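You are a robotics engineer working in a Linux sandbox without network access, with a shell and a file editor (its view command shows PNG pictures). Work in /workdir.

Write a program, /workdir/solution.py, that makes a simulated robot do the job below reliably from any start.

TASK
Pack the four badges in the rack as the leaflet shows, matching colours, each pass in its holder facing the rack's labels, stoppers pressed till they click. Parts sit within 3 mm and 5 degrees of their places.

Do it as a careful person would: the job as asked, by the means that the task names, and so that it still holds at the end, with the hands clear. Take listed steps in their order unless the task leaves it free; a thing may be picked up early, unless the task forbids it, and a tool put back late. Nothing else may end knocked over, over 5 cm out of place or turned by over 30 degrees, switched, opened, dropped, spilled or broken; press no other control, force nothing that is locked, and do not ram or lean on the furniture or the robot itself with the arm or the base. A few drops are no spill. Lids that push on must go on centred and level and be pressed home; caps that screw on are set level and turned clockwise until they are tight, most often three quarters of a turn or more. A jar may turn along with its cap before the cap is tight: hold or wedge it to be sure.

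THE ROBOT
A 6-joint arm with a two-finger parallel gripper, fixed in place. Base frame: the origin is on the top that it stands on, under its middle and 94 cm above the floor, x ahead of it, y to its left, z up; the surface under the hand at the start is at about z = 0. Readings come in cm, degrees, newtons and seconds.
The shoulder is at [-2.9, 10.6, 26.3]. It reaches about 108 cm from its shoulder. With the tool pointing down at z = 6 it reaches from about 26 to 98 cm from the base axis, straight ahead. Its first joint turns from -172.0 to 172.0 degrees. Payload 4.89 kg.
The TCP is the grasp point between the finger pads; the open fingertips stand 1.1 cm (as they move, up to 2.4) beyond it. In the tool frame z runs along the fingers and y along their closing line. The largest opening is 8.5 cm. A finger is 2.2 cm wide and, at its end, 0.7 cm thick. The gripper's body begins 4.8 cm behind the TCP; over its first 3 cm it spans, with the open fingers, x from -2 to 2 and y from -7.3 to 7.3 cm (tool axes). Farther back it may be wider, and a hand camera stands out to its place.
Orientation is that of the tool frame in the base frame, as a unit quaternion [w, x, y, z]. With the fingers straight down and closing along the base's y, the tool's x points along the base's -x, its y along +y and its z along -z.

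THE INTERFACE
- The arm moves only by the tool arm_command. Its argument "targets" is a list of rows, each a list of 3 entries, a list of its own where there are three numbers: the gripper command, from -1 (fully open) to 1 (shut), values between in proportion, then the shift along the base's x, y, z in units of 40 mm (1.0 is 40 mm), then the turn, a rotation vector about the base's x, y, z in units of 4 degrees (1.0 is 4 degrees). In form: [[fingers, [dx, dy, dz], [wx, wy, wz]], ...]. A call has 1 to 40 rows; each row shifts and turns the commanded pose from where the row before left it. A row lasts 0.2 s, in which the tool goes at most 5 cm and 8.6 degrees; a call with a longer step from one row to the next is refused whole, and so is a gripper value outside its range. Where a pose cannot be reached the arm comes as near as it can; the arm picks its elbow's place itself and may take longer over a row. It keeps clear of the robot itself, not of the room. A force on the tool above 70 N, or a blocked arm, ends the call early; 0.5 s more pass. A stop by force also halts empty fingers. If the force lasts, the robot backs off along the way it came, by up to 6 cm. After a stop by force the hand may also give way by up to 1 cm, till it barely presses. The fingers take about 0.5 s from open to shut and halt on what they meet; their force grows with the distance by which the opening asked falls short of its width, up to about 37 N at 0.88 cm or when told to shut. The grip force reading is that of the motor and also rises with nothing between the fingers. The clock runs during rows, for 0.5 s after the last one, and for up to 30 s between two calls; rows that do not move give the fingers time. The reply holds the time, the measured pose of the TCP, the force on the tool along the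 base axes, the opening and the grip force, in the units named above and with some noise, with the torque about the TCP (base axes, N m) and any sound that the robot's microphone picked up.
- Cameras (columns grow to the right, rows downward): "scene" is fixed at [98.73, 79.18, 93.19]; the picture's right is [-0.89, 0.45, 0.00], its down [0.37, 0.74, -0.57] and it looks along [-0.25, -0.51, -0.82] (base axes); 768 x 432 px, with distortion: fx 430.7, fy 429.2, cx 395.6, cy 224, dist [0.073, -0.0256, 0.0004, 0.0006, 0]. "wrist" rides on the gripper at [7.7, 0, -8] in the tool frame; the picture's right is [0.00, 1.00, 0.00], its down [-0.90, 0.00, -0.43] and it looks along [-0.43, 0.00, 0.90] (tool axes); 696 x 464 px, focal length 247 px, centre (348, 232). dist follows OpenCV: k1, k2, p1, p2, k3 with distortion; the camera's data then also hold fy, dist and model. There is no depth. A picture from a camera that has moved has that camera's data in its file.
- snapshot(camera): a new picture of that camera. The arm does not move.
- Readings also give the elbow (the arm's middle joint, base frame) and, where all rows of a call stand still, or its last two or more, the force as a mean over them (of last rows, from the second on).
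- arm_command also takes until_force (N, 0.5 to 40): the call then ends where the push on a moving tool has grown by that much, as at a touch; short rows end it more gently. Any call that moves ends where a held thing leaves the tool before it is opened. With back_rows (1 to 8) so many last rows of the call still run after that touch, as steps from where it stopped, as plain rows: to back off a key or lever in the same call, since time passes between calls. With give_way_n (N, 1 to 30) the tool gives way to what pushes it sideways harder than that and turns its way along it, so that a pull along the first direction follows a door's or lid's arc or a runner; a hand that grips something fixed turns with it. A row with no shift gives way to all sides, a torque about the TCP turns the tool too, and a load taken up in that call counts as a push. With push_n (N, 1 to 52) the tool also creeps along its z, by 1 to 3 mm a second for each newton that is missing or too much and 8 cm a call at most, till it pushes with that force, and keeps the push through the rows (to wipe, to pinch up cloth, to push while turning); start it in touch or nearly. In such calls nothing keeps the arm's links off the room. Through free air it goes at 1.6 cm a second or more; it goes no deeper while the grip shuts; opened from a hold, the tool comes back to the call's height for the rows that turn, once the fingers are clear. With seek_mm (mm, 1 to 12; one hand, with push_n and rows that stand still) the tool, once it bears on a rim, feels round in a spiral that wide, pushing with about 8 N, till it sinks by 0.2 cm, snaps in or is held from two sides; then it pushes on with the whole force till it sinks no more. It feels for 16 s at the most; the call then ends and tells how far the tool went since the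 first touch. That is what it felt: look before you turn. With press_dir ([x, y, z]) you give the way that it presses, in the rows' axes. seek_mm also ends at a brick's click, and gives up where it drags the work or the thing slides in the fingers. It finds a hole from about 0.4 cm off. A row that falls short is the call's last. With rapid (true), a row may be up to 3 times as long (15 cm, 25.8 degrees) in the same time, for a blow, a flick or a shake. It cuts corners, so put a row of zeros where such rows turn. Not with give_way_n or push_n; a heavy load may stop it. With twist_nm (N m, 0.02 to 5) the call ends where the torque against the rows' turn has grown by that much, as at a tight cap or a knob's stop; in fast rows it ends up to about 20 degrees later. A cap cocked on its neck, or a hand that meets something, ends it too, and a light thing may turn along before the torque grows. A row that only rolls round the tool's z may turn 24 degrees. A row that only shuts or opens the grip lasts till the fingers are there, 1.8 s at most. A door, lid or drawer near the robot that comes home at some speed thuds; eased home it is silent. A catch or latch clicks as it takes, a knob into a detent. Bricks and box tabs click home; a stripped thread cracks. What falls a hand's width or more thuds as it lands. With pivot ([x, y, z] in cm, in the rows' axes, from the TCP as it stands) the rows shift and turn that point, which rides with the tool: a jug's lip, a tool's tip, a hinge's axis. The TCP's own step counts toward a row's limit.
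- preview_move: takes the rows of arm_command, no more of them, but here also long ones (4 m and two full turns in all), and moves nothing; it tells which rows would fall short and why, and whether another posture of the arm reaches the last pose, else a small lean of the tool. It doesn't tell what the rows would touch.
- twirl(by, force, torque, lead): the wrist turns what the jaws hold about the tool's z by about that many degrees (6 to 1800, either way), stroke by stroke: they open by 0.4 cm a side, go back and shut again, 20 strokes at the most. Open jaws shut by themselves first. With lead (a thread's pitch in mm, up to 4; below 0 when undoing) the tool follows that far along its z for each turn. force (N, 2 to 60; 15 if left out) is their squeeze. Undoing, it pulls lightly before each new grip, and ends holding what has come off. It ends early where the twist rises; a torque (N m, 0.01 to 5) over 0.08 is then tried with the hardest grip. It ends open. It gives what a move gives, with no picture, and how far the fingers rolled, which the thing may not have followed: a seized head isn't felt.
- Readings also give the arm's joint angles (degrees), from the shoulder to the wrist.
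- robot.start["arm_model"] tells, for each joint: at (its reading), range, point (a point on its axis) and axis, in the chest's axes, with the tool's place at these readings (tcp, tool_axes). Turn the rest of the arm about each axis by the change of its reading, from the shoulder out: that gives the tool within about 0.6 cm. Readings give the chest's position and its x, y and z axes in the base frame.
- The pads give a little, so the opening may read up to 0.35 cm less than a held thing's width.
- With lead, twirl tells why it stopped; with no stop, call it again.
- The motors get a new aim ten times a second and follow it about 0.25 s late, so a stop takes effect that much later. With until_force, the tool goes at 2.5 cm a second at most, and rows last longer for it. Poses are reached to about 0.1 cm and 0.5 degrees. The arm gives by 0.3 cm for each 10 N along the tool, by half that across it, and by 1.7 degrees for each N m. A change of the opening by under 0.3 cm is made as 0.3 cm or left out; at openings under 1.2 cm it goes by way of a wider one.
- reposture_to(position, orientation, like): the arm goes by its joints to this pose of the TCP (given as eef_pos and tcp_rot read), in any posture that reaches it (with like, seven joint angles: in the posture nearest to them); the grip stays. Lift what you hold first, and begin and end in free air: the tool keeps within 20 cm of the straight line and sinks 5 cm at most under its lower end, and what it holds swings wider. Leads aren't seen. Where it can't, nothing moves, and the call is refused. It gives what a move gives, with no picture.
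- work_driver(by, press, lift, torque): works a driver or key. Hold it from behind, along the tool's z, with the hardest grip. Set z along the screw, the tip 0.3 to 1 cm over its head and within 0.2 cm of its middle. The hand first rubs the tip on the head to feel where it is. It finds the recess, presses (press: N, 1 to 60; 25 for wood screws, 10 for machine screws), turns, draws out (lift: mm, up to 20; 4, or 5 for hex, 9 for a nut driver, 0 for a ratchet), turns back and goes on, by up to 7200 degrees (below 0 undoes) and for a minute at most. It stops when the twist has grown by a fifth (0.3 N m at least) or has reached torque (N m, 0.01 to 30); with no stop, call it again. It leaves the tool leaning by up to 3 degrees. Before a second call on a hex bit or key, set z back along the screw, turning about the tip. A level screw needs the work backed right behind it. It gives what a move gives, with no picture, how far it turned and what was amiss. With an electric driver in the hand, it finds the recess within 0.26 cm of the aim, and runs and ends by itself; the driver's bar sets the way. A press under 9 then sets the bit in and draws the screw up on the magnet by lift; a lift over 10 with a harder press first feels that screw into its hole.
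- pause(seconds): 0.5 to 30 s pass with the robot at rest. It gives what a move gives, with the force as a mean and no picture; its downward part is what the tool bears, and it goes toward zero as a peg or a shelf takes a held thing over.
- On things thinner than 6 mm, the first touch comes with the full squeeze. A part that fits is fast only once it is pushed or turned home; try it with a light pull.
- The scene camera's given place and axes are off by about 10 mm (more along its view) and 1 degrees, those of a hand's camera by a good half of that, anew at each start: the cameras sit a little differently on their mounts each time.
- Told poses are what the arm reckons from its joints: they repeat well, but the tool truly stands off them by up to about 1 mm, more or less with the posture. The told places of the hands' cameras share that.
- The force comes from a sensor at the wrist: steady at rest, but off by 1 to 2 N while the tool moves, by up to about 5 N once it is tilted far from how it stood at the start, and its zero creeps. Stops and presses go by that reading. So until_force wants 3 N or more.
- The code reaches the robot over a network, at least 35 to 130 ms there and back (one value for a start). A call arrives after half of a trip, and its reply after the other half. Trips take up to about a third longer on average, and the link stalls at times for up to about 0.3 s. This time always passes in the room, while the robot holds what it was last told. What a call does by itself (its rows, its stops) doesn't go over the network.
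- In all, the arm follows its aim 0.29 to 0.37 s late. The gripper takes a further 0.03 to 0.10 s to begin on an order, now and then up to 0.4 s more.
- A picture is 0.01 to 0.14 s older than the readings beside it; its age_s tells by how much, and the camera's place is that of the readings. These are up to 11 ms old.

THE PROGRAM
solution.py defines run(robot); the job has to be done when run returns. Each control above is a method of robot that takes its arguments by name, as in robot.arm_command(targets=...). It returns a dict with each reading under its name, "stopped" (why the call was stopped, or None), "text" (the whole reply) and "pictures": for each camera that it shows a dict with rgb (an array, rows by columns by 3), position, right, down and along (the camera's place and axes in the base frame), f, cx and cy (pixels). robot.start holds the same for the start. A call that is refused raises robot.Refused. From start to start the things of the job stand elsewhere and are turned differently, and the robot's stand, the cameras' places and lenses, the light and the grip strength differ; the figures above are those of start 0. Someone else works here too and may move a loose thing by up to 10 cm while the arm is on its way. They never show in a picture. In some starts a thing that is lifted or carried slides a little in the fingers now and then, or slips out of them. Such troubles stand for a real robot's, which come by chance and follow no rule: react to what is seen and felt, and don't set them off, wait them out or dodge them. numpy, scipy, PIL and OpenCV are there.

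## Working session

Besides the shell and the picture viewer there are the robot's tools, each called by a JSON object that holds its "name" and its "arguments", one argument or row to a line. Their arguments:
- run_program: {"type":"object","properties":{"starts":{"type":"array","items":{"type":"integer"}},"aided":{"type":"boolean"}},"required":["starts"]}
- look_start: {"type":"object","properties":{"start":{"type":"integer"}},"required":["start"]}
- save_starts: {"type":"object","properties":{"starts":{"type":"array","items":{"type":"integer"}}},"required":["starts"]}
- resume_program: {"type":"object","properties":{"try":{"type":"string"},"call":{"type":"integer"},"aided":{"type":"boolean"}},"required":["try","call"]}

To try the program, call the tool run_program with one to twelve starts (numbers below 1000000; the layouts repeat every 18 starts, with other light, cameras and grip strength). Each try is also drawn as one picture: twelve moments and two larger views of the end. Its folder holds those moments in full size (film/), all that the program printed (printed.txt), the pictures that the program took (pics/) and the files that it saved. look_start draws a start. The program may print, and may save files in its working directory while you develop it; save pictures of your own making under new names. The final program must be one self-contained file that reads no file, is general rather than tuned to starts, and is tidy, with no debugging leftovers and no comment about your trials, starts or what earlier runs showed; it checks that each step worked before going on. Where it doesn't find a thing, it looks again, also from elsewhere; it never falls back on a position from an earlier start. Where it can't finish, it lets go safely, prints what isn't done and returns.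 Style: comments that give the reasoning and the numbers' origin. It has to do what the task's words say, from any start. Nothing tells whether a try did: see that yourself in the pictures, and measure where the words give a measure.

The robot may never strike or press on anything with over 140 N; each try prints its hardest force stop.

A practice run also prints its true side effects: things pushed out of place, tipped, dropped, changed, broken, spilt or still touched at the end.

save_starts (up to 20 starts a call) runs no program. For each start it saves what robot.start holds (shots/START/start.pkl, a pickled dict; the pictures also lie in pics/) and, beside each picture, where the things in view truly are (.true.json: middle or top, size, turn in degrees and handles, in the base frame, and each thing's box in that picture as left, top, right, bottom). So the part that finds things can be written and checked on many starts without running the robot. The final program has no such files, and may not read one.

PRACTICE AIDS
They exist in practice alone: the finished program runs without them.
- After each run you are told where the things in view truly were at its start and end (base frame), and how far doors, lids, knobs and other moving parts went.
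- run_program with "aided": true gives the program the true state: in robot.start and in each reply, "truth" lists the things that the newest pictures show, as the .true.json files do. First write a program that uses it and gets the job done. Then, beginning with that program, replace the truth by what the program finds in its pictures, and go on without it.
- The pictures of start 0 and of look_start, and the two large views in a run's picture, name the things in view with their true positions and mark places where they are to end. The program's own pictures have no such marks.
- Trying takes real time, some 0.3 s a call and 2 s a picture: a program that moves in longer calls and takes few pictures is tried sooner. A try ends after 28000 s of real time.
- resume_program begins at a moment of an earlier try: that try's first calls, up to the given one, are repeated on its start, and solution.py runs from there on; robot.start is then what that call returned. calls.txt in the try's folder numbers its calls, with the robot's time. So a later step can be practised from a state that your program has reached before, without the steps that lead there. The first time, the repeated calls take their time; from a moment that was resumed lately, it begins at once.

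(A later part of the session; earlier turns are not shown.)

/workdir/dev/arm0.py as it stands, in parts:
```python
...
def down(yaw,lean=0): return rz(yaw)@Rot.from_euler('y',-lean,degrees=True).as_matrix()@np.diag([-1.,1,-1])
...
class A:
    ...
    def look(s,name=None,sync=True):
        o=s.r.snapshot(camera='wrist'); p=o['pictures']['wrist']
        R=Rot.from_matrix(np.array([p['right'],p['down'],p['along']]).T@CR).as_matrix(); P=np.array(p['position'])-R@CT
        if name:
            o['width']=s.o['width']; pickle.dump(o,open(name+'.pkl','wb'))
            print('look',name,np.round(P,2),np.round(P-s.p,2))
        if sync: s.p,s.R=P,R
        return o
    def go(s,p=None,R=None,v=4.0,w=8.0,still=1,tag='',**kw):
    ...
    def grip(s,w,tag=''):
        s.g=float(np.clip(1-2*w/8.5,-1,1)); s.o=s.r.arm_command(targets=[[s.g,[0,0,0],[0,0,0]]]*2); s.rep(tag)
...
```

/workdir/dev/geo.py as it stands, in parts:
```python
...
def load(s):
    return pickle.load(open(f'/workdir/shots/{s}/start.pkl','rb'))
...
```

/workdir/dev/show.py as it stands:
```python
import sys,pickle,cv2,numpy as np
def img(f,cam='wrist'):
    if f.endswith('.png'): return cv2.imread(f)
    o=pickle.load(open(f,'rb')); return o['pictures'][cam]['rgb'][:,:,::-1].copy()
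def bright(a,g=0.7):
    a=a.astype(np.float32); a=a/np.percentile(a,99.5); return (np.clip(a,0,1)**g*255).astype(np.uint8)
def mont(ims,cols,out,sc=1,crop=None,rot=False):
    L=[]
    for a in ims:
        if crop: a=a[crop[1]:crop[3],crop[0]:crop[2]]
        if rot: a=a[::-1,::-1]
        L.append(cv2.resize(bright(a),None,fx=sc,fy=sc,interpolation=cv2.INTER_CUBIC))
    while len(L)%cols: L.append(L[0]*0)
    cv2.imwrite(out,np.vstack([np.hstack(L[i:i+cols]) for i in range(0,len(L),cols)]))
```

View /workdir/v/a.png

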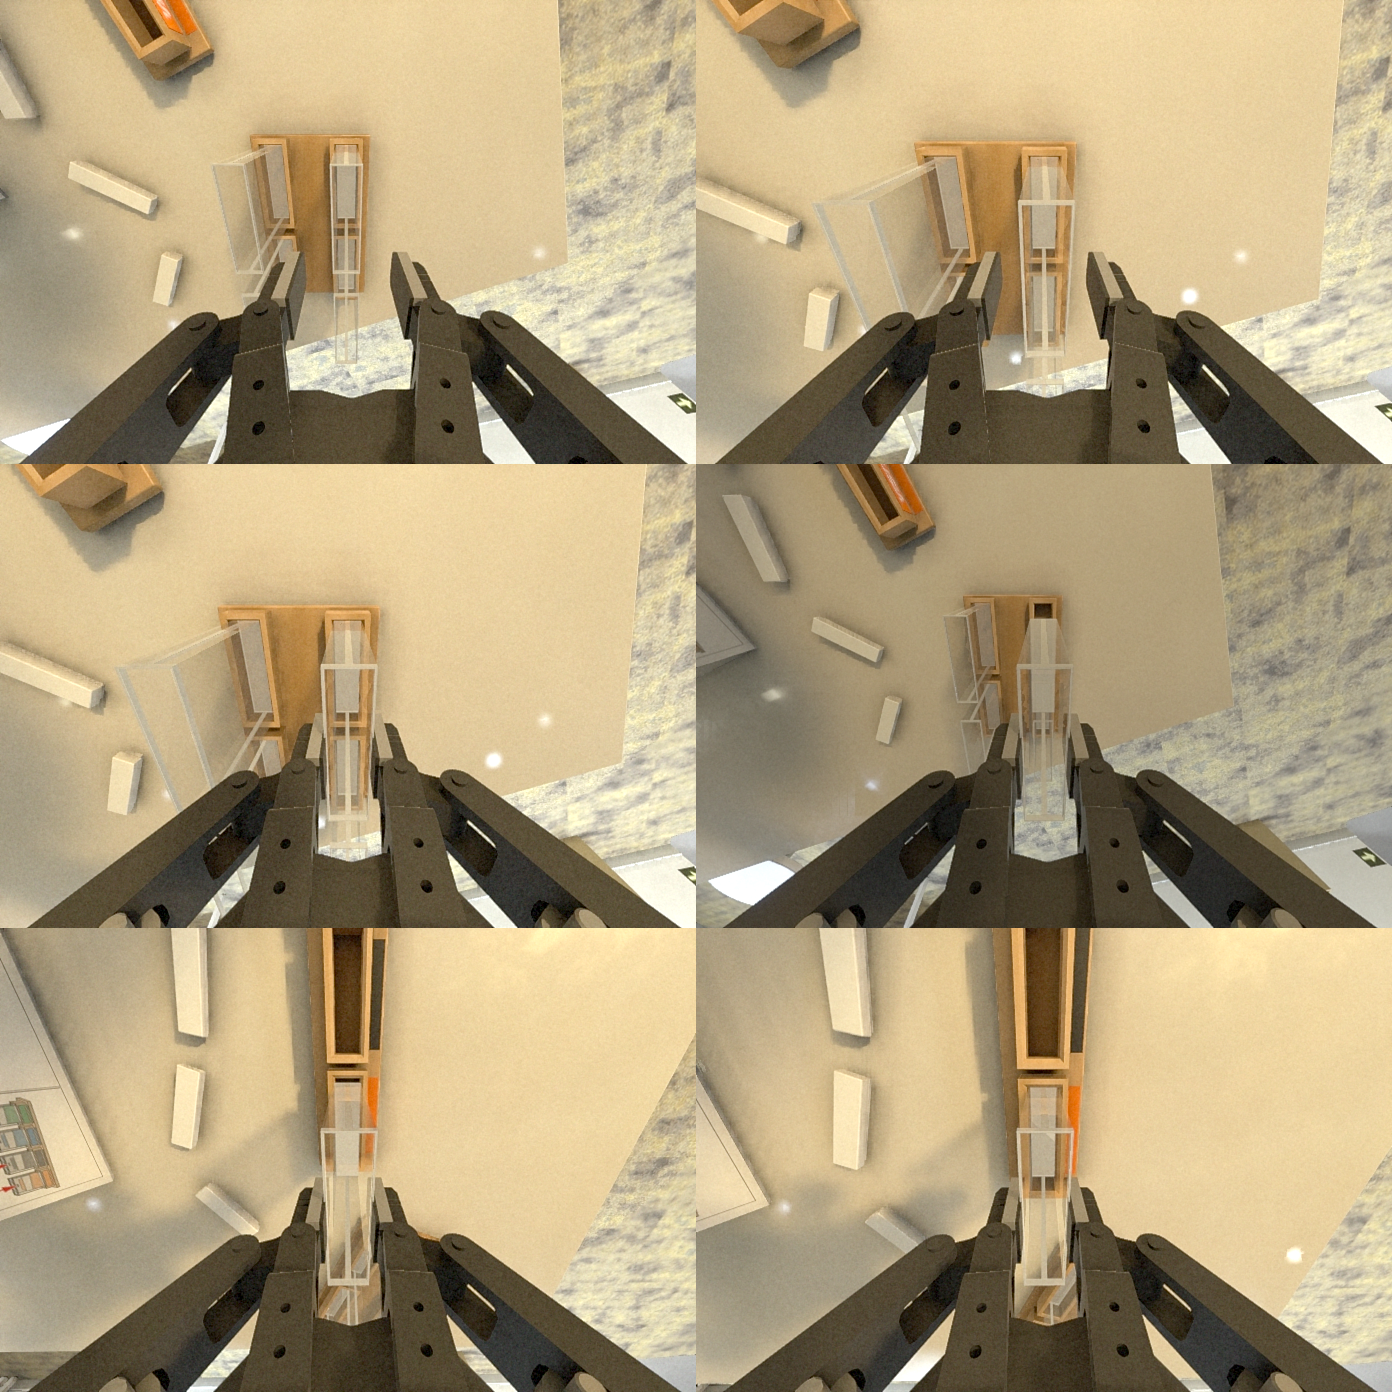

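View /workdir/v/b.png

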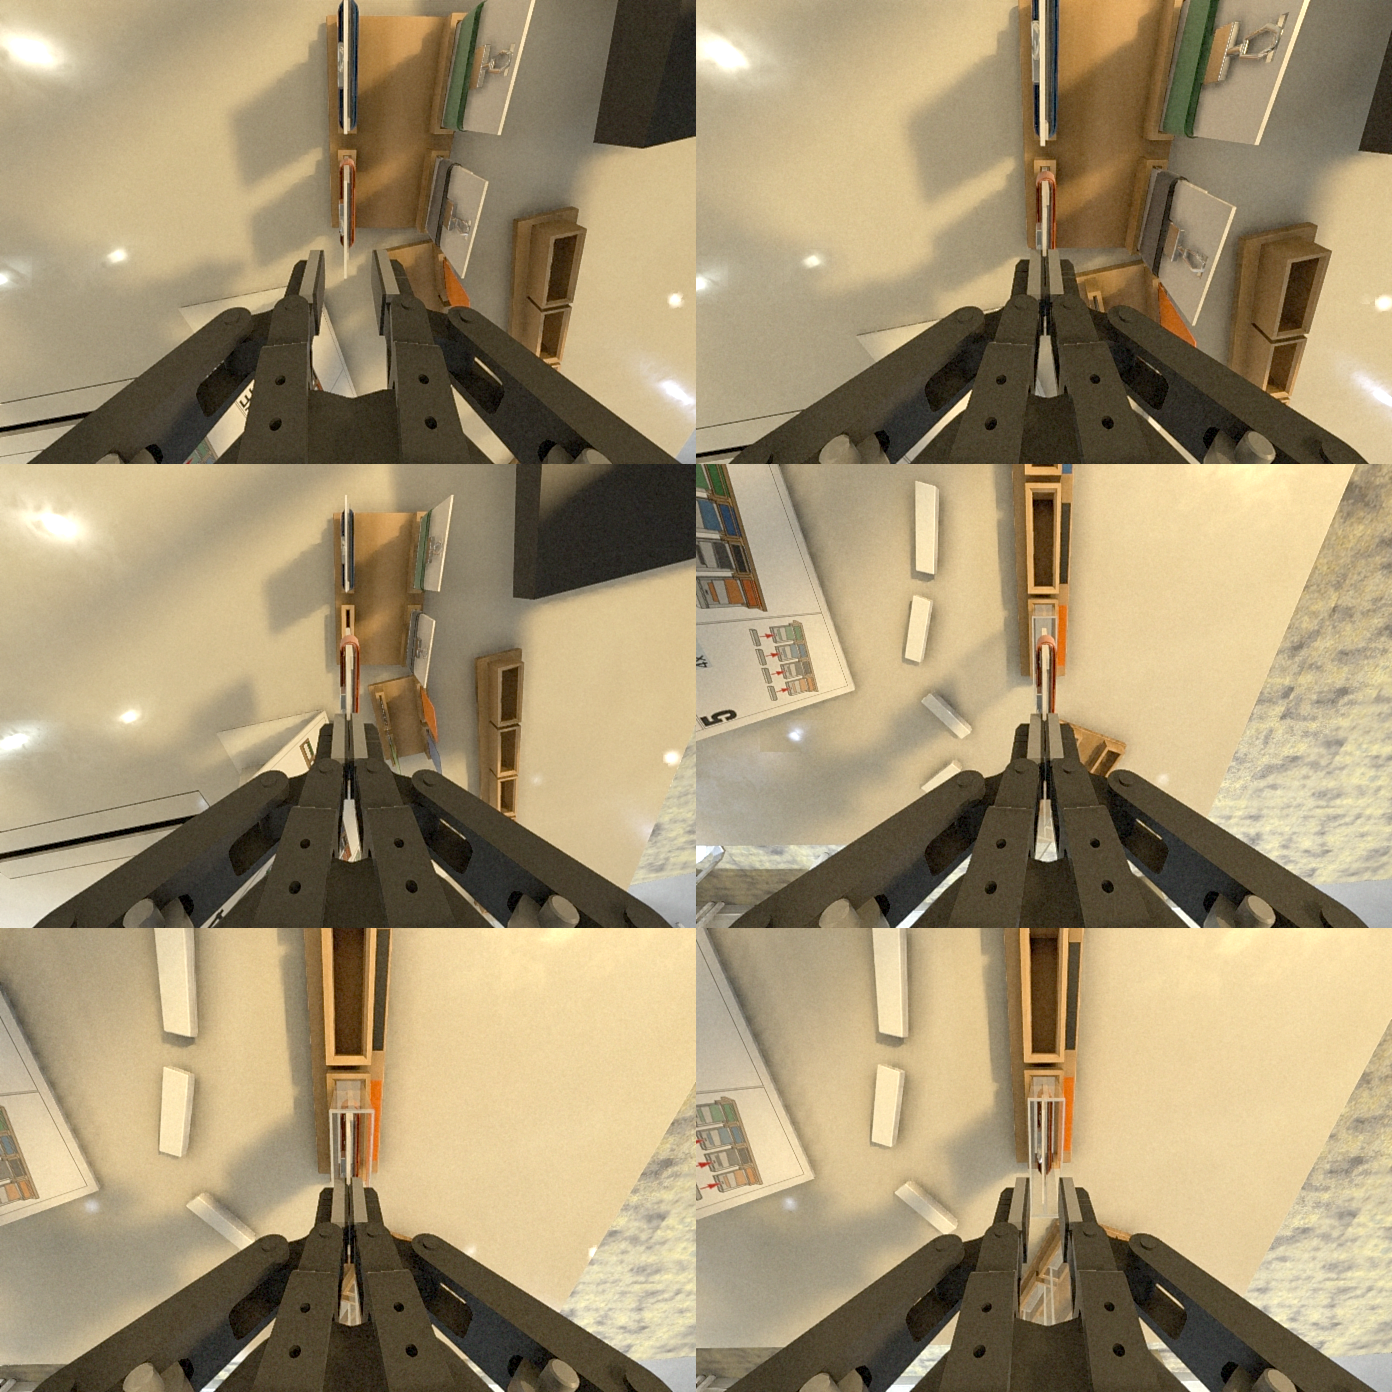

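View /workdir/v/c.png

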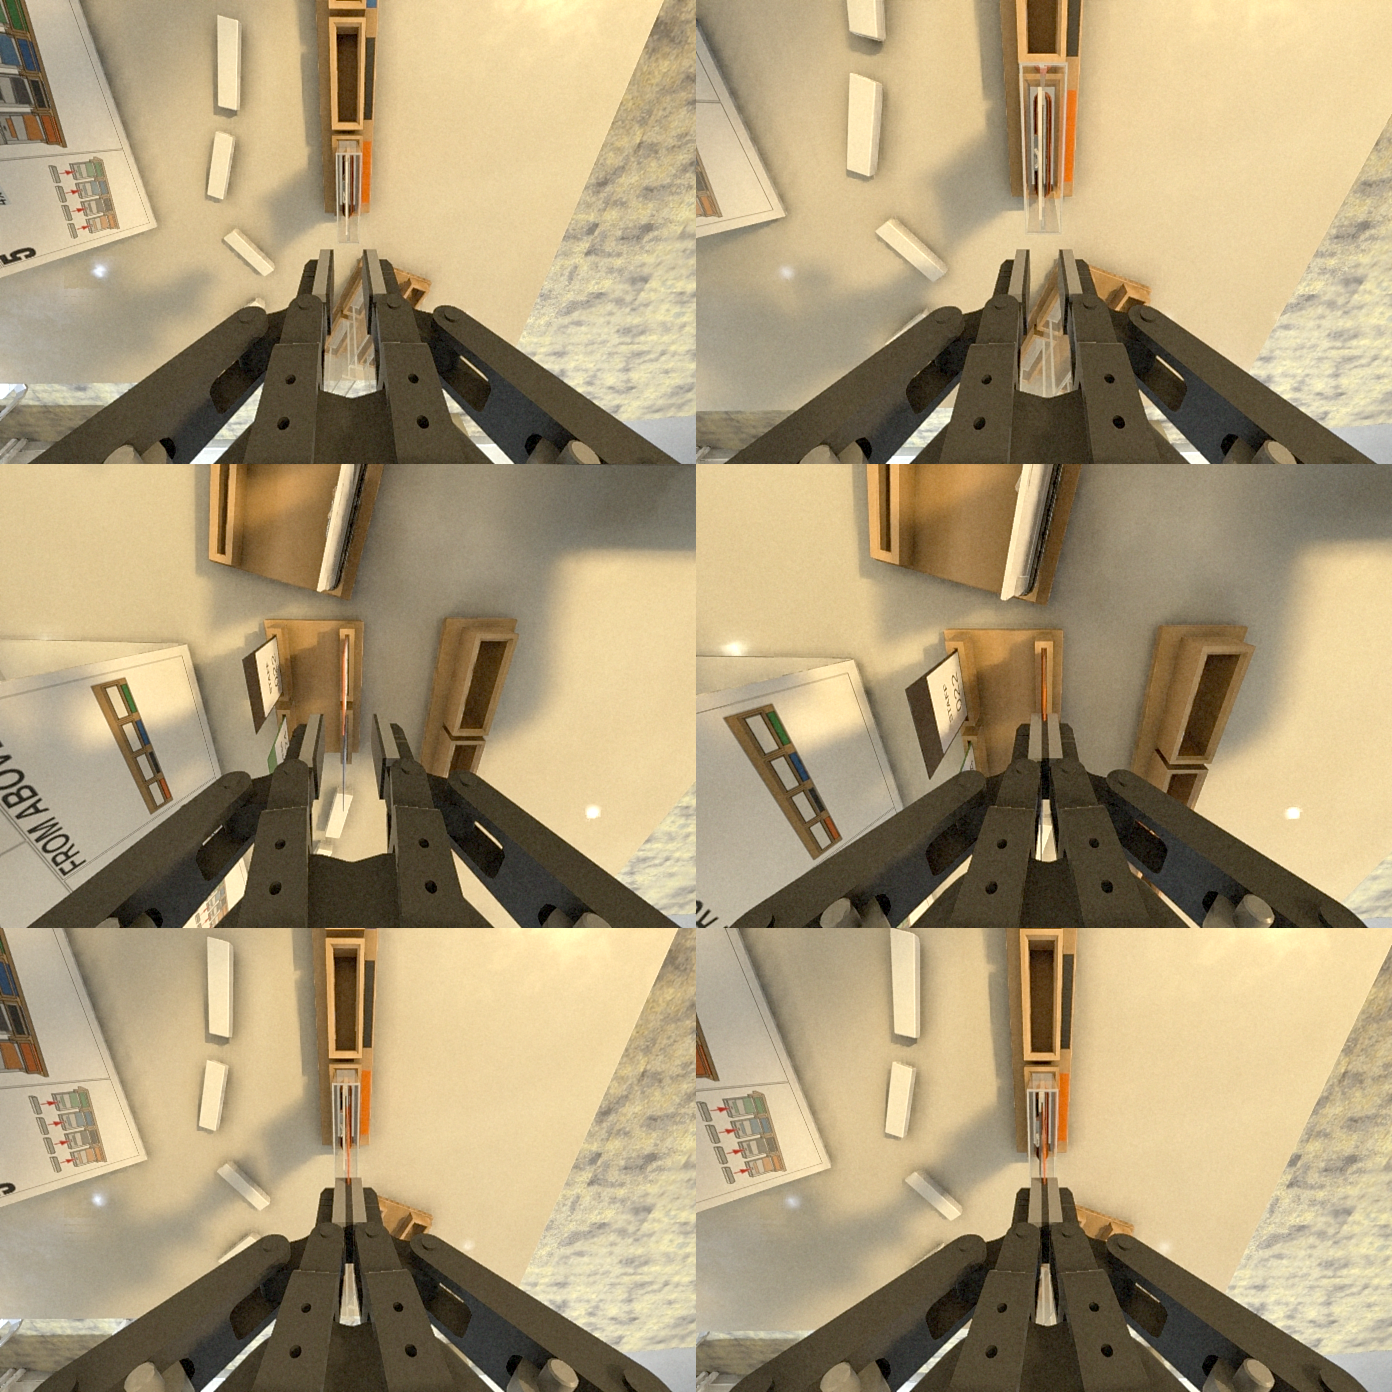

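```bash
cd /workdir; tail -12 runs/007_start4/calls.txt; python -c "
import sys; sys.path.insert(0,'dev')
from show import *
R='runs/007_start4/'
mont([img(R+f+'.pkl') for f in ['b5','b6','b8','p4','p5']],5,'v/a.png',4,crop=(308,50,388,300))
import json
for t in json.load(open('shots/4/pics/000_scene.true.json')) if 0 else []: print(t)
"; ls shots/4 shots/4/pics; cat shots/4/pics/*scene.true.json | head -80
```

```text
58 76.1 s arm_command
59 76.2 s snapshot
60 77.5 s arm_command
61 77.6 s snapshot
62 79.3 s arm_command
63 80.9 s arm_command
64 81.0 s snapshot
65 83.7 s arm_command
66 84.8 s arm_command
67 84.9 s snapshot
68 87.4 s arm_command
69 87.5 s snapshot
shots/4:
pics
start.pkl

shots/4/pics:
000_scene.json
000_scene.png
000_scene.true.json
000_wrist.json
000_wrist.png
000_wrist.true.json
{"time_s": 0.0, "things": [{"name": "clear badge sleeve", "centre": [92.2, -14.4, 6.8], "size": [8.4, 2.1, 11.6], "yaw": 157.0, "tilt": 0, "foot_top_z": [1.0, 12.6], "box": [220, 343, 292, 413]}, {"name": "orange lanyard bundle", "centre": [15.7, -40.4, 6.2], "size": [7.4, 1.3, 10.4], "yaw": 166.0, "tilt": 0, "foot_top_z": [1.0, 11.4], "box": [428, 108, 452, 146]}, {"name": "visitor pass", "centre": [27.7, -32.0, 5.3], "size": [5.4, 0.1, 8.6], "yaw": -180.0, "tilt": 2, "foot_top_z": [1.0, 9.6], "box": [428, 145, 444, 178]}, {"name": "clear badge sleeve", "centre": [82.4, -10.2, 6.8], "size": [8.4, 2.1, 11.6], "yaw": 157.0, "tilt": 0, "foot_top_z": [1.0, 12.6], "box": [294, 319, 355, 387]}, {"name": "black lanyard bundle", "centre": [17.8, -32.2, 6.2], "size": [7.4, 1.3, 10.4], "yaw": 166.0, "tilt": 0, "foot_top_z": [1.0, 11.4], "box": [448, 122, 474, 161]}, {"name": "staff pass", "centre": [27.7, -38.0, 5.3], "size": [5.4, 0.1, 8.6], "yaw": -180.0, "tilt": 2, "foot_top_z": [1.0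, 9.6], "box": [410, 136, 424, 167]}, {"name": "clear badge sleeve", "centre": [89.2, -21.4, 6.8], "size": [8.4, 2.1, 11.6], "yaw": 157.0, "tilt": 0, "foot_top_z": [1.0, 12.6], "box": [211, 307, 279, 373]}, {"name": "blue lanyard bundle", "centre": [6.4, -38.0, 6.2], "size": [7.4, 1.3, 10.4], "yaw": 166.0, "tilt": 0, "foot_top_z": [1.0, 11.4], "box": [457, 98, 481, 130]}, {"name": "contractor pass", "centre": [35.3, -32.0, 5.3], "size": [5.4, 0.1, 8.6], "yaw": -180.0, "tilt": 2, "foot_top_z": [1.0, 9.6], "box": [408, 158, 423, 191]}, {"name": "clear badge sleeve", "centre": [79.4, -17.2, 6.8], "size": [8.4, 2.1, 11.6], "yaw": 157.0, "tilt": 0, "foot_top_z": [1.0, 12.6], "box": [280, 285, 339, 350]}, {"name": "green lanyard bundle", "centre": [8.5, -29.8, 6.2], "size": [7.4, 1.3, 10.4], "yaw": 166.0, "tilt": 0, "foot_top_z": [1.0, 11.4], "box": [478, 111, 503, 150]}, {"name": "press pass", "centre": [35.3, -37.8, 5.3], "size": [5.4, 0.1, 8.6], "yaw": -180.0, "tilt": 2, "foot_top_z": [1.0, 9.6], "box": [389, 149, 405, 181]}, {"name": "sleeve stopper", "centre": [59.7, -36.2, 0.9], "size": [8.4, 2.1, 1.7], "yaw": -20.0, "tilt": 0, "foot_top_z": [0.0, 1.7], "box": [306, 226, 346, 248]}, {"name": "sleeve stopper", "centre": [85.1, -37.8, 0.9], "size": [8.4, 2.1, 1.7], "yaw": 131.0, "tilt": 0, "foot_top_z": [0.0, 1.7], "box": [194, 293, 243, 307]}, {"name": "sleeve stopper", "centre": [72.6, -34.6, 0.9], "size": [8.4, 2.1, 1.7], "yaw": 36.0, "tilt": 0, "foot_top_z": [0.0, 1.7], "box": [272, 255, 293, 290]}, {"name": "sleeve stopper", "centre": [48.8, -32.9, 0.9], "size": [8.4, 2.1, 1.7], "yaw": -12.0, "tilt": 0, "foot_top_z": [0.0, 1.7], "box": [354, 208, 391, 231]}]}
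```

View /workdir/v/a.png

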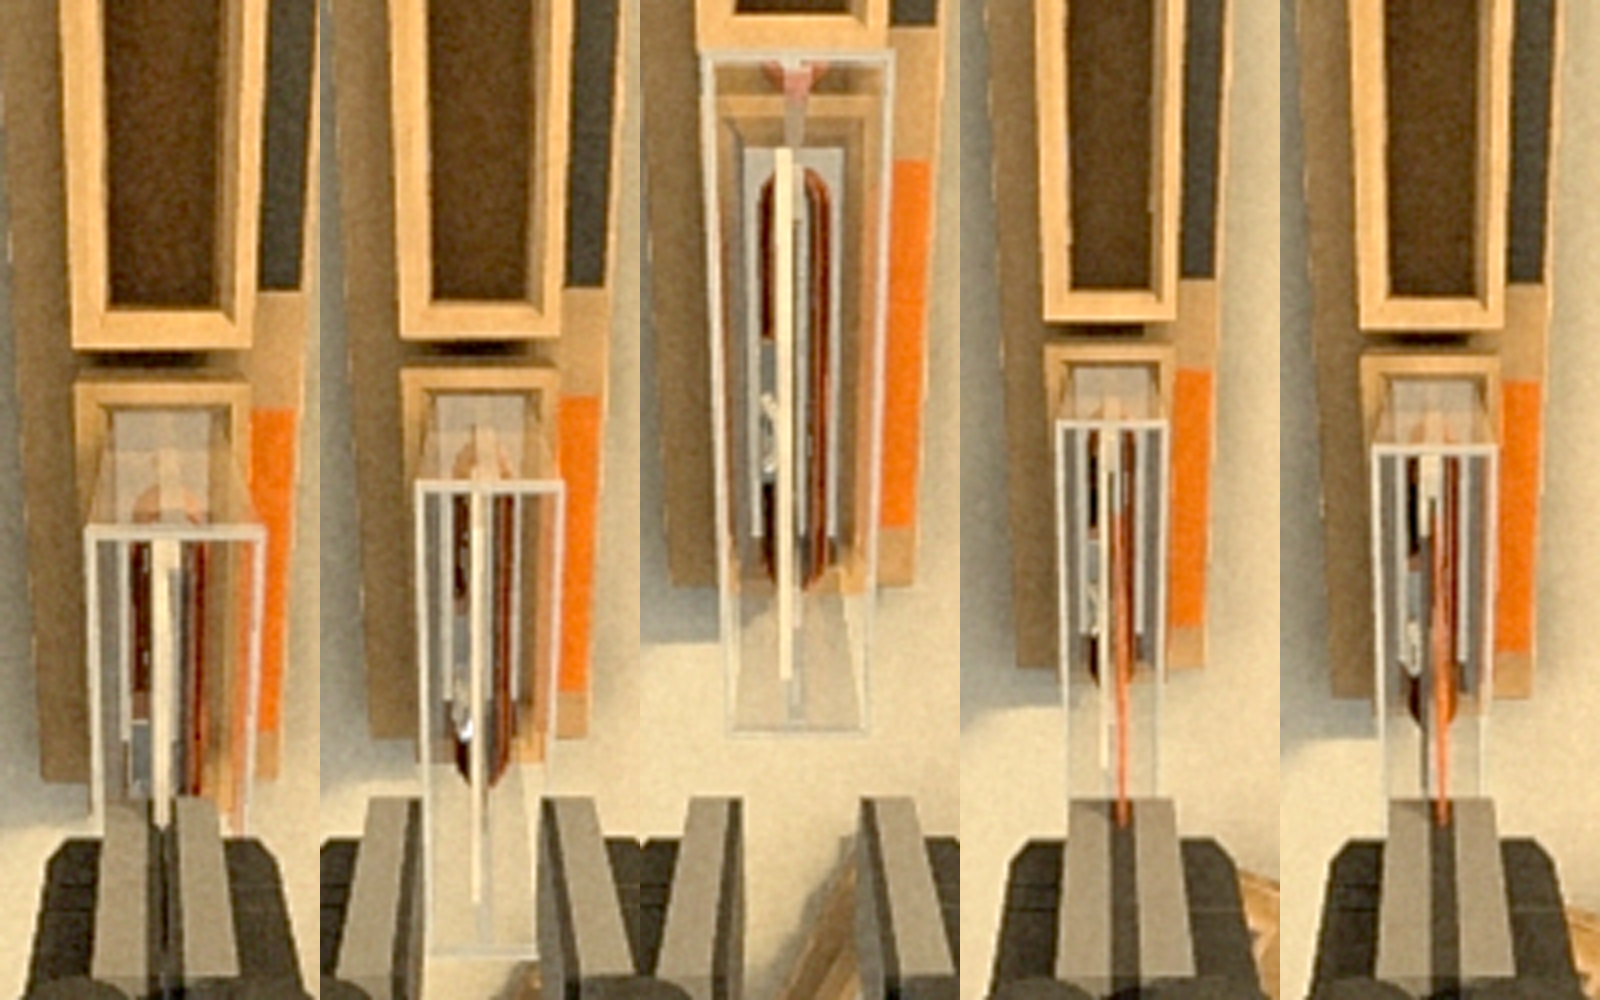

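```bash
cd /workdir; cat > solution.py <<'E'
E
cat dev/arm0.py > solution.py; cat >> solution.py <<'E'
def tr(o,name):
    for t in o.get('truth',[]):
        if name in t['name']: print('   ',t['name'],t['centre'],t['yaw'],t['tilt'],t['foot_top_z'])
def run(robot):
    a=A.__new__(A); a.r=robot; a.g=1; a.o={'width':0.08}; a.look()
    K=np.array([44.965+15.594,-19.877])
    a.p=np.r_[K+[0,0.1],21]; a.R=down(0)
    for z in (20,19.4,19,18.5,17.5,16.5,15.4):
        a.go(np.r_[K+[0,0.1],z],down(0),v=0.15,until_force=3,tag='pass'); 
        if a.o['stopped']: break
    o=a.look('p6',False); tr(o,'orange'); tr(o,'visitor')
    a.grip(1.5,'open'); a.z(18); o=a.look('p7'); tr(o,'orange'); tr(o,'visitor')
    a.go(np.r_[K+[5,0],17],down(0)); a.look('p8')
    a.z(22)
    # stopper
    a.grip(4.5); a.go([59.7,-36.2,22],down(-20)); a.z(8); a.look('t0'); a.z(2.6,v=1); a.look('t1'); a.grip(0,'grip stopper'); a.look('t2'); a.z(6,v=1); a.z(20); a.look('t3')
    a.go(np.r_[K,20],down(0)); a.z(16.5,v=1); o=a.look('t4'); tr(o,'stopper')
    for z in np.arange(15.6,13.6,-0.2):
        a.go(np.r_[K,z],down(0),v=0.1,still=2,tag='st'); print(a.o['text'][-200:] if 'lick' in a.o['text'] else '')
        if a.o['wrist_force'][2]>35: break
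    o=a.look('t5',False); tr(o,'stopper'); tr(o,'clear')
    a.grip(4.5,'open'); a.z(20); o=a.look('t6'); tr(o,'stopper')
E
```

```text
(no output)
```

{"name": "resume_program", "arguments": {
  "try": "007",
  "call": 69,
  "aided": true
}}

```text
refused: try: one of 003_start4, 004_start4, 005_start4, 006_start4, 007_start4
```

{"name": "resume_program", "arguments": {
  "try": "007_start4",
  "call": 69,
  "aided": true
}}

```text
start 4: the program ran to its end; ended at 144 s after 43 calls; force stops 0; side effects: none; picture: runs/008_start4/film.png
truly, at the start (base frame, cm): clear badge sleeve middle [92.2, -14.4, 6.8], turned 157.0 degrees; orange lanyard bundle middle [15.7, -40.4, 6.2], turned 166.0 degrees; visitor pass middle [27.7, -32.0, 5.3], turned -180.0 degrees; clear badge sleeve middle [82.4, -10.2, 6.8], turned 157.0 degrees; black lanyard bundle middle [17.8, -32.2, 6.2], turned 166.0 degrees; staff pass middle [27.7, -38.0, 5.3], turned -180.0 degrees; clear badge sleeve middle [89.2, -21.4, 6.8], turned 157.0 degrees; blue lanyard bundle middle [6.4, -38.0, 6.2], turned 166.0 degrees; contractor pass middle [35.3, -32.0, 5.3], turned -180.0 degrees; clear badge sleeve middle [79.4, -17.2, 6.8], turned 157.0 degrees; green lanyard bundle middle [8.5, -29.8, 6.2], turned 166.0 degrees; press pass middle [35.3, -37.8, 5.3], turned -180.0 degrees; sleeve stopper middle [59.7, -36.2, 0.9], turned -20.0 degrees; sleeve stopper middle [85.1, -37.8, 0.9], turned 131.0 degrees; sleeve stopper middle [72.6, -34.6, 0.9], turned 36.0 degrees; sleeve stopper middle [48.8, -32.9, 0.9], turned -12.0 degrees
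truly, at the end (base frame, cm): clear badge sleeve middle [92.2, -14.4, 6.8], turned 157.0 degrees; orange lanyard bundle middle [60.7, -19.9, 6.7], turned 180.0 degrees; visitor pass middle [60.7, -19.9, 6.2], turned 180.0 degrees; clear badge sleeve middle [60.7, -19.9, 7.0], turned 180.0 degrees; black lanyard bundle middle [17.8, -32.2, 6.2], turned 166.0 degrees; staff pass middle [27.7, -38.0, 5.3], turned 180.0 degrees; clear badge sleeve middle [89.2, -21.4, 6.8], turned 157.0 degrees; blue lanyard bundle middle [6.4, -38.0, 6.2], turned 166.0 degrees; contractor pass middle [35.3, -32.0, 5.3], turned 180.0 degrees; clear badge sleeve middle [79.4, -17.2, 6.8], turned 157.0 degrees; green lanyard bundle middle [8.5, -29.8, 6.2], turned 166.0 degrees; press pass middle [35.3, -37.8, 5.3], turned 180.0 degrees; sleeve stopper middle [60.7, -19.9, 13.2], turned 0.0 degrees; sleeve stopper middle [85.1, -37.8, 0.9], turned 131.0 degrees; sleeve stopper middle [72.6, -34.6, 0.9], turned 36.0 degrees; sleeve stopper middle [48.8, -32.9, 0.9], turned -12.0 degrees
-19.8, 14.7] 0.0 0 [13.9, 15.6]
    sleeve stopper [85.1, -37.8, 0.9] 131.0 0 [0.0, 1.7]
    sleeve stopper [72.6, -34.6, 0.9] 36.0 0 [0.0, 1.7]
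    sleeve stopper [48.8, -32.9, 0.9] -12.0 0 [0.0, 1.7]
st [ 60.56 -19.88  15.6 ] [60.65, -19.89, 15.56] F [-0.2, 0.1, -0.2] [-0.01, -0.02, 0.02] w 2.09 33.0  {'mean force': [-0.12, 0.06, -0.16]}

st [ 60.56 -19.88  15.4 ] [60.64, -19.87, 15.38] F [0.1, -0.3, 0.2] [0.04, 0.02, 0.01] w 2.09 32.4  {'mean force': [0.06, -0.21, 0.14]}

st [ 60.56 -19.88  15.2 ] [60.65, -19.9, 15.17] F [0.1, -0.1, 0.5] [0.02, 0.02, 0.0] w 2.09 33.1  {'mean force': [0.14, -0.03, 0.44]}

st [ 60.56 -19.88  15.  ] [60.65, -19.92, 15.12] F [0.2, -0.3, 3.1] [0.03, 0.05, 0.0] w 2.09 32.7  {'mean force': [0.03, -0.03, 2.66]}

st [ 60.56 -19.88  14.8 ] [60.68, -19.89, 15.07] F [-0.7, 0.2, 6.7] [0.01, 0.05, 0.0] w 2.09 32.9  {'mean force': [-0.87, 0.21, 7.0]}

st [ 60.56 -19.88  14.6 ] [60.69, -19.91, 15.0] F [-1.0, 0.6, 8.8] [0.05, 0.1, 0.0] w 2.09 33.3  {'mean force': [-1.19, 0.54, 8.99]}

st [ 60.56 -19.88  14.4 ] [60.72, -19.93, 14.98] F [-2.1, 1.1, 14.7] [0.1, 0.15, -0.02] w 2.13 32.7  {'mean force': [-2.28, 1.04, 14.83]}

st [ 60.56 -19.88  14.2 ] [60.73, -19.91, 14.98] F [-1.4, 0.9, 16.9] [0.09, 0.15, -0.01] w 2.09 32.8  {'mean force': [-1.38, 0.76, 16.84]}

st [ 60.56 -19.88  14.  ] [60.75, -19.92, 14.95] F [-2.0, 0.9, 21.4] [0.06, 0.19, 0.0] w 2.09 33.1  {'mean force': [-2.05, 0.92, 21.25]}

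st [ 60.56 -19.88  13.8 ] [60.75, -19.95, 14.94] F [-3.7, 1.3, 26.2] [0.17, 0.2, 0.03] w 2.09 33.5  {'mean force': [-3.61, 1.38, 26.15]}

look t5 [ 60.68 -19.93  14.9 ] [ 0.12 -0.06  1.1 ]
    sleeve stopper [60.7, -19.9, 13.2] 0.0 0 [12.3, 14.0]
    sleeve stopper [85.1, -37.8, 0.9] 131.0 0 [0.0, 1.7]
    sleeve stopper [72.6, -34.6, 0.9] 36.0 0 [0.0, 1.7]
    sleeve stopper [48.8, -32.9, 0.9] -12.0 0 [0.0, 1.7]
    clear badge sleeve [92.2, -14.4, 6.8] 157.0 0 [1.0, 12.6]
    clear badge sleeve [60.7, -19.9, 7.0] 180.0 0 [1.2, 12.8]
    clear badge sleeve [89.2, -21.4, 6.8] 157.0 0 [1.0, 12.6]
    clear badge sleeve [79.4, -17.2, 6.8] 157.0 0 [1.0, 12.6]
open None [60.74, -19.94, 14.99] F [-0.1, -0.2, 0.6] [0.01, -0.01, 0.0] w 4.48 0.0  {'mean force': [-0.01, 0.02, 0.7]}
look t6 [ 60.58 -19.83  19.97] [ 0.02  0.05 -0.03]
    sleeve stopper [60.7, -19.9, 13.2] 0.0 0 [12.3, 14.0]
    sleeve stopper [85.1, -37.8, 0.9] 131.0 0 [0.0, 1.7]
    sleeve stopper [72.6, -34.6, 0.9] 36.0 0 [0.0, 1.7]
    sleeve stopper [48.8, -32.9, 0.9] -12.0 0 [0.0, 1.7]
```

```bash
cd /workdir; head -40 runs/008_start4/printed.txt; python -c "
import sys; sys.path.insert(0,'dev')
from show import *
R='runs/008_start4/'
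mont([img(R+f+'.pkl') for f in ['p6','p7','p8','t4','t5','t6']],6,'v/a.png',3.5,crop=(308,50,388,330))
mont([img(R+f+'.pkl') for f in ['t0','t1','t2','t3']],2,'v/b.png',1)
"
```

```text
pass [ 60.56 -19.78  20.  ] [60.62, -19.79, 20.1] F [0.1, -0.4, 0.3] [0.05, 0.01, 0.02] w 0.08 25.3  
pass [ 60.56 -19.78  19.4 ] [60.65, -19.8, 19.46] F [-0.8, 0.3, 0.4] [-0.06, -0.12, 0.02] w 0.08 24.1  
pass [ 60.56 -19.78  19.  ] [60.62, -19.81, 19.15] F [-0.1, -0.1, 0.7] [0.0, -0.02, 0.01] w 0.08 24.6  
pass [ 60.56 -19.78  18.5 ] [60.65, -19.81, 18.65] F [0.1, -0.2, 0.4] [0.02, 0.02, 0.02] w 0.08 24.7  
pass [ 60.56 -19.78  17.5 ] [60.66, -19.82, 17.64] F [-0.1, 0.4, 0.1] [-0.06, -0.01, 0.02] w 0.08 25.2  
pass [ 60.56 -19.78  16.5 ] [60.61, -19.76, 16.68] F [-0.3, -0.1, 0.4] [0.01, -0.04, 0.01] w 0.08 24.7  
pass [ 60.56 -19.78  15.4 ] [60.66, -19.8, 15.58] F [-0.7, 0.1, 0.2] [-0.01, -0.1, 0.02] w 0.08 25.1  
look p6 [ 60.54 -19.78  15.54] [-0.02  0.    0.14]
    orange lanyard bundle [60.6, -19.9, 6.7] 180.0 0 [1.5, 11.9]
    visitor pass [60.6, -19.8, 9.9] 180.0 0 [5.6, 14.2]
open None [60.66, -19.8, 15.58] F [-0.6, 0.1, 0.3] [-0.02, -0.09, 0.01] w 1.48 0.0  {'mean force': [-0.57, 0.08, 0.28]}
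look p7 [ 60.55 -19.79  18.11] [-0.   -0.01  0.11]
    orange lanyard bundle [60.6, -19.9, 6.7] 180.0 0 [1.5, 11.9]
    visitor pass [60.6, -19.9, 6.2] 180.0 1 [1.9, 10.5]
look p8 [ 65.56 -19.91  16.97] [-0.   -0.04 -0.03]
 None [65.61, -19.94, 22.06] F [-0.3, 0.0, -0.1] [0.0, -0.04, 0.0] w 4.48 0.0  {'mean force': [-0.3, -0.15, -0.26]}
look t0 [ 59.62 -36.14   8.01] [-0.08  0.06  0.01]
look t1 [ 59.65 -36.2    2.6 ] [ 0.03 -0.06 -0.  ]
grip stopper None [59.73, -36.26, 2.66] F [-0.3, 0.0, 0.5] [0.01, -0.03, 0.02] w 2.09 33.2  {'mean force': [-0.19, 0.02, 0.5]}
look t2 [ 59.65 -36.2    2.61] [-0.    0.    0.01]
look t3 [ 59.66 -36.22  20.05] [ 0.01 -0.02  0.05]
look t4 [ 60.54 -19.84  16.5 ] [-0.02  0.04  0.  ]
    sleeve stopper [60.6, -19.8, 14.7] 0.0 0 [13.9, 15.6]
    sleeve stopper [85.1, -37.8, 0.9] 131.0 0 [0.0, 1.7]
    sleeve stopper [72.6, -34.6, 0.9] 36.0 0 [0.0, 1.7]
    sleeve stopper [48.8, -32.9, 0.9] -12.0 0 [0.0, 1.7]
st [ 60.56 -19.88  15.6 ] [60.65, -19.89, 15.56] F [-0.2, 0.1, -0.2] [-0.01, -0.02, 0.02] w 2.09 33.0  {'mean force': [-0.12, 0.06, -0.16]}

st [ 60.56 -19.88  15.4 ] [60.64, -19.87, 15.38] F [0.1, -0.3, 0.2] [0.04, 0.02, 0.01] w 2.09 32.4  {'mean force': [0.06, -0.21, 0.14]}

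st [ 60.56 -19.88  15.2 ] [60.65, -19.9, 15.17] F [0.1, -0.1, 0.5] [0.02, 0.02, 0.0] w 2.09 33.1  {'mean force': [0.14, -0.03, 0.44]}

st [ 60.56 -19.88  15.  ] [60.65, -19.92, 15.12] F [0.2, -0.3, 3.1] [0.03, 0.05, 0.0] w 2.09 32.7  {'mean force': [0.03, -0.03, 2.66]}

st [ 60.56 -19.88  14.8 ] [60.68, -19.89, 15.07] F [-0.7, 0.2, 6.7] [0.01, 0.05, 0.0] w 2.09 32.9  {'mean force': [-0.87, 0.21, 7.0]}

st [ 60.56 -19.88  14.6 ] [60.69, -19.91, 15.0] F [-1.0, 0.6, 8.8] [0.05, 0.1, 0.0] w 2.09 33.3  {'mean force': [-1.19, 0.54, 8.99]}

st [ 60.56 -19.88  14.4 ] [60.72, -19.93, 14.98] F [-2.1, 1.1, 14.7] [0.1, 0.15, -0.02] w 2.13 32.7  {'mean force': [-2.28, 1.04, 14.83]}
```

View /workdir/v/a.png

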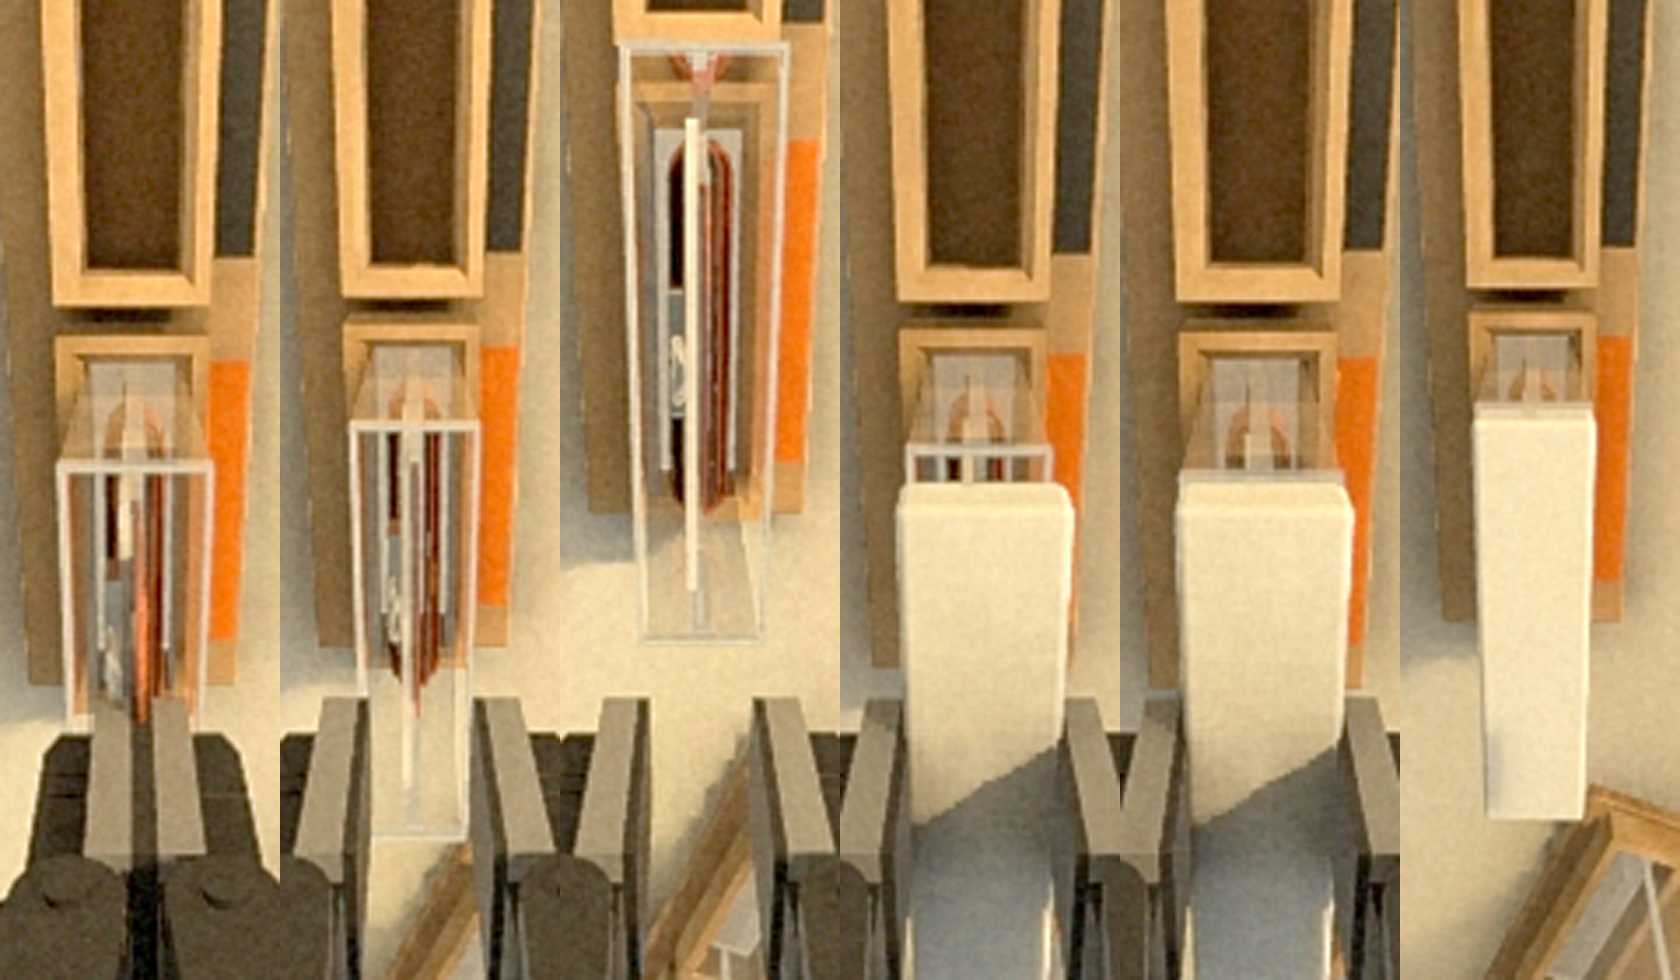

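View /workdir/runs/008_start4/film.png

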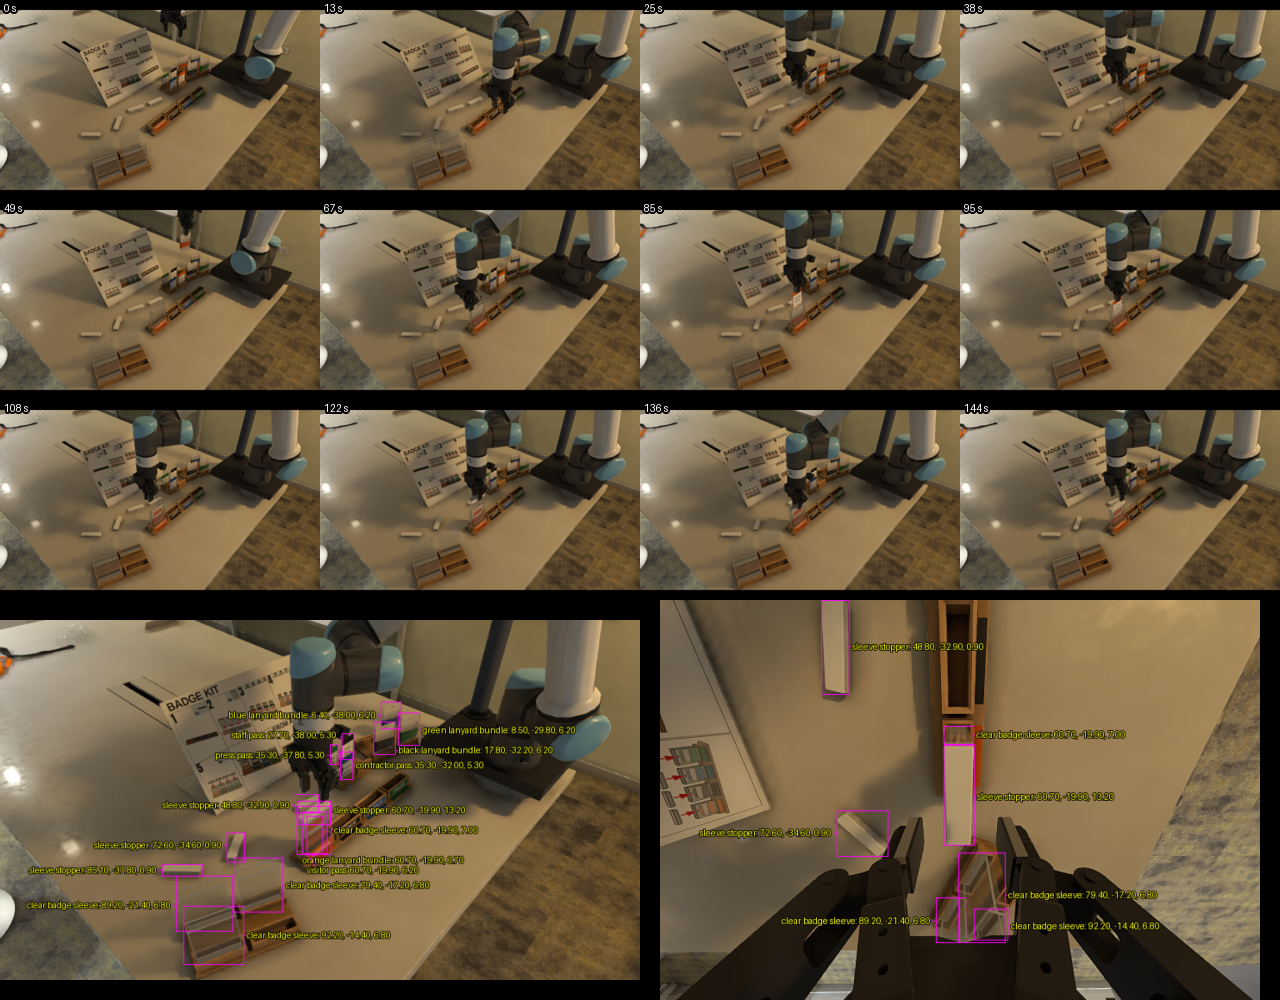

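```bash
cd /workdir; ls runs/004_start4 runs/005_start4; python -c "
import sys,glob; sys.path.insert(0,'dev')
from show import *
fs=sorted(glob.glob('runs/004_start4/stop*.pkl')+glob.glob('runs/005_start4/st*.pkl'))
print(fs)
mont([img(f) for f in fs],2,'v/a.png',1)
"; cat runs/008_start4/calls.txt | tail -30
```

```text
runs/004_start4:
b0.pkl
b1.pkl
b2.pkl
b3.pkl
b4.pkl
b5.pkl
calls.txt
film
film.png
leaf0.pkl
leaf1.pkl
leaf2.pkl
leaf3.pkl
leaf4.pkl
leaf5.pkl
pass0.pkl
pass1.pkl
pics
printed.txt
rack0.pkl
rack1.pkl
rack2.pkl
sl0.pkl
sl1.pkl
sl2.pkl
solution.py
stop0.pkl
stop1.pkl

runs/005_start4:
calls.txt
film
film.png
h0.pkl
h1.pkl
h2.pkl
h3.pkl
h4.pkl
h5.pkl
h6.pkl
h7.pkl
pics
printed.txt
r0.pkl
r1.pkl
r10.pkl
r11.pkl
r12.pkl
r2.pkl
r3.pkl
r4.pkl
r5.pkl
r6.pkl
r7.pkl
r8.pkl
r9.pkl
sl0.pkl
sl1.pkl
sl2.pkl
solution.py
st0.pkl
st1.pkl
st2.pkl
st3.pkl
st4.pkl
['runs/004_start4/stop0.pkl', 'runs/004_start4/stop1.pkl', 'runs/005_start4/st0.pkl', 'runs/005_start4/st1.pkl', 'runs/005_start4/st2.pkl', 'runs/005_start4/st3.pkl', 'runs/005_start4/st4.pkl']
83 106.4 s snapshot
84 107.7 s arm_command
85 109.0 s arm_command
86 111.0 s arm_command
87 112.7 s arm_command
88 112.8 s snapshot
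89 114.9 s arm_command
90 115.0 s snapshot
91 116.3 s arm_command
92 116.4 s snapshot
93 118.2 s arm_command
94 119.9 s arm_command
95 120.0 s snapshot
96 121.9 s arm_command
97 123.6 s arm_command
98 123.7 s snapshot
99 126.8 s arm_command
100 128.4 s arm_command
101 129.9 s arm_command
102 131.4 s arm_command
103 133.0 s arm_command
104 134.5 s arm_command
105 136.0 s arm_command
106 137.6 s arm_command
107 139.1 s arm_command
108 140.6 s arm_command
109 140.7 s snapshot
110 142.9 s arm_command
111 144.2 s arm_command
112 144.2 s snapshotTraceback (most recent call last):
  File "<string>", line 6, in <module>
    mont([img(f) for f in fs],2,'v/a.png',1)
          ~~~^^^
  File "/workdir/dev/show.py", line 4, in img
    o=pickle.load(open(f,'rb')); return o['pictures'][cam]['rgb'][:,:,::-1].copy()
                                        ~~~~~~~~~~~~~^^^^^
KeyError: 'wrist'
```

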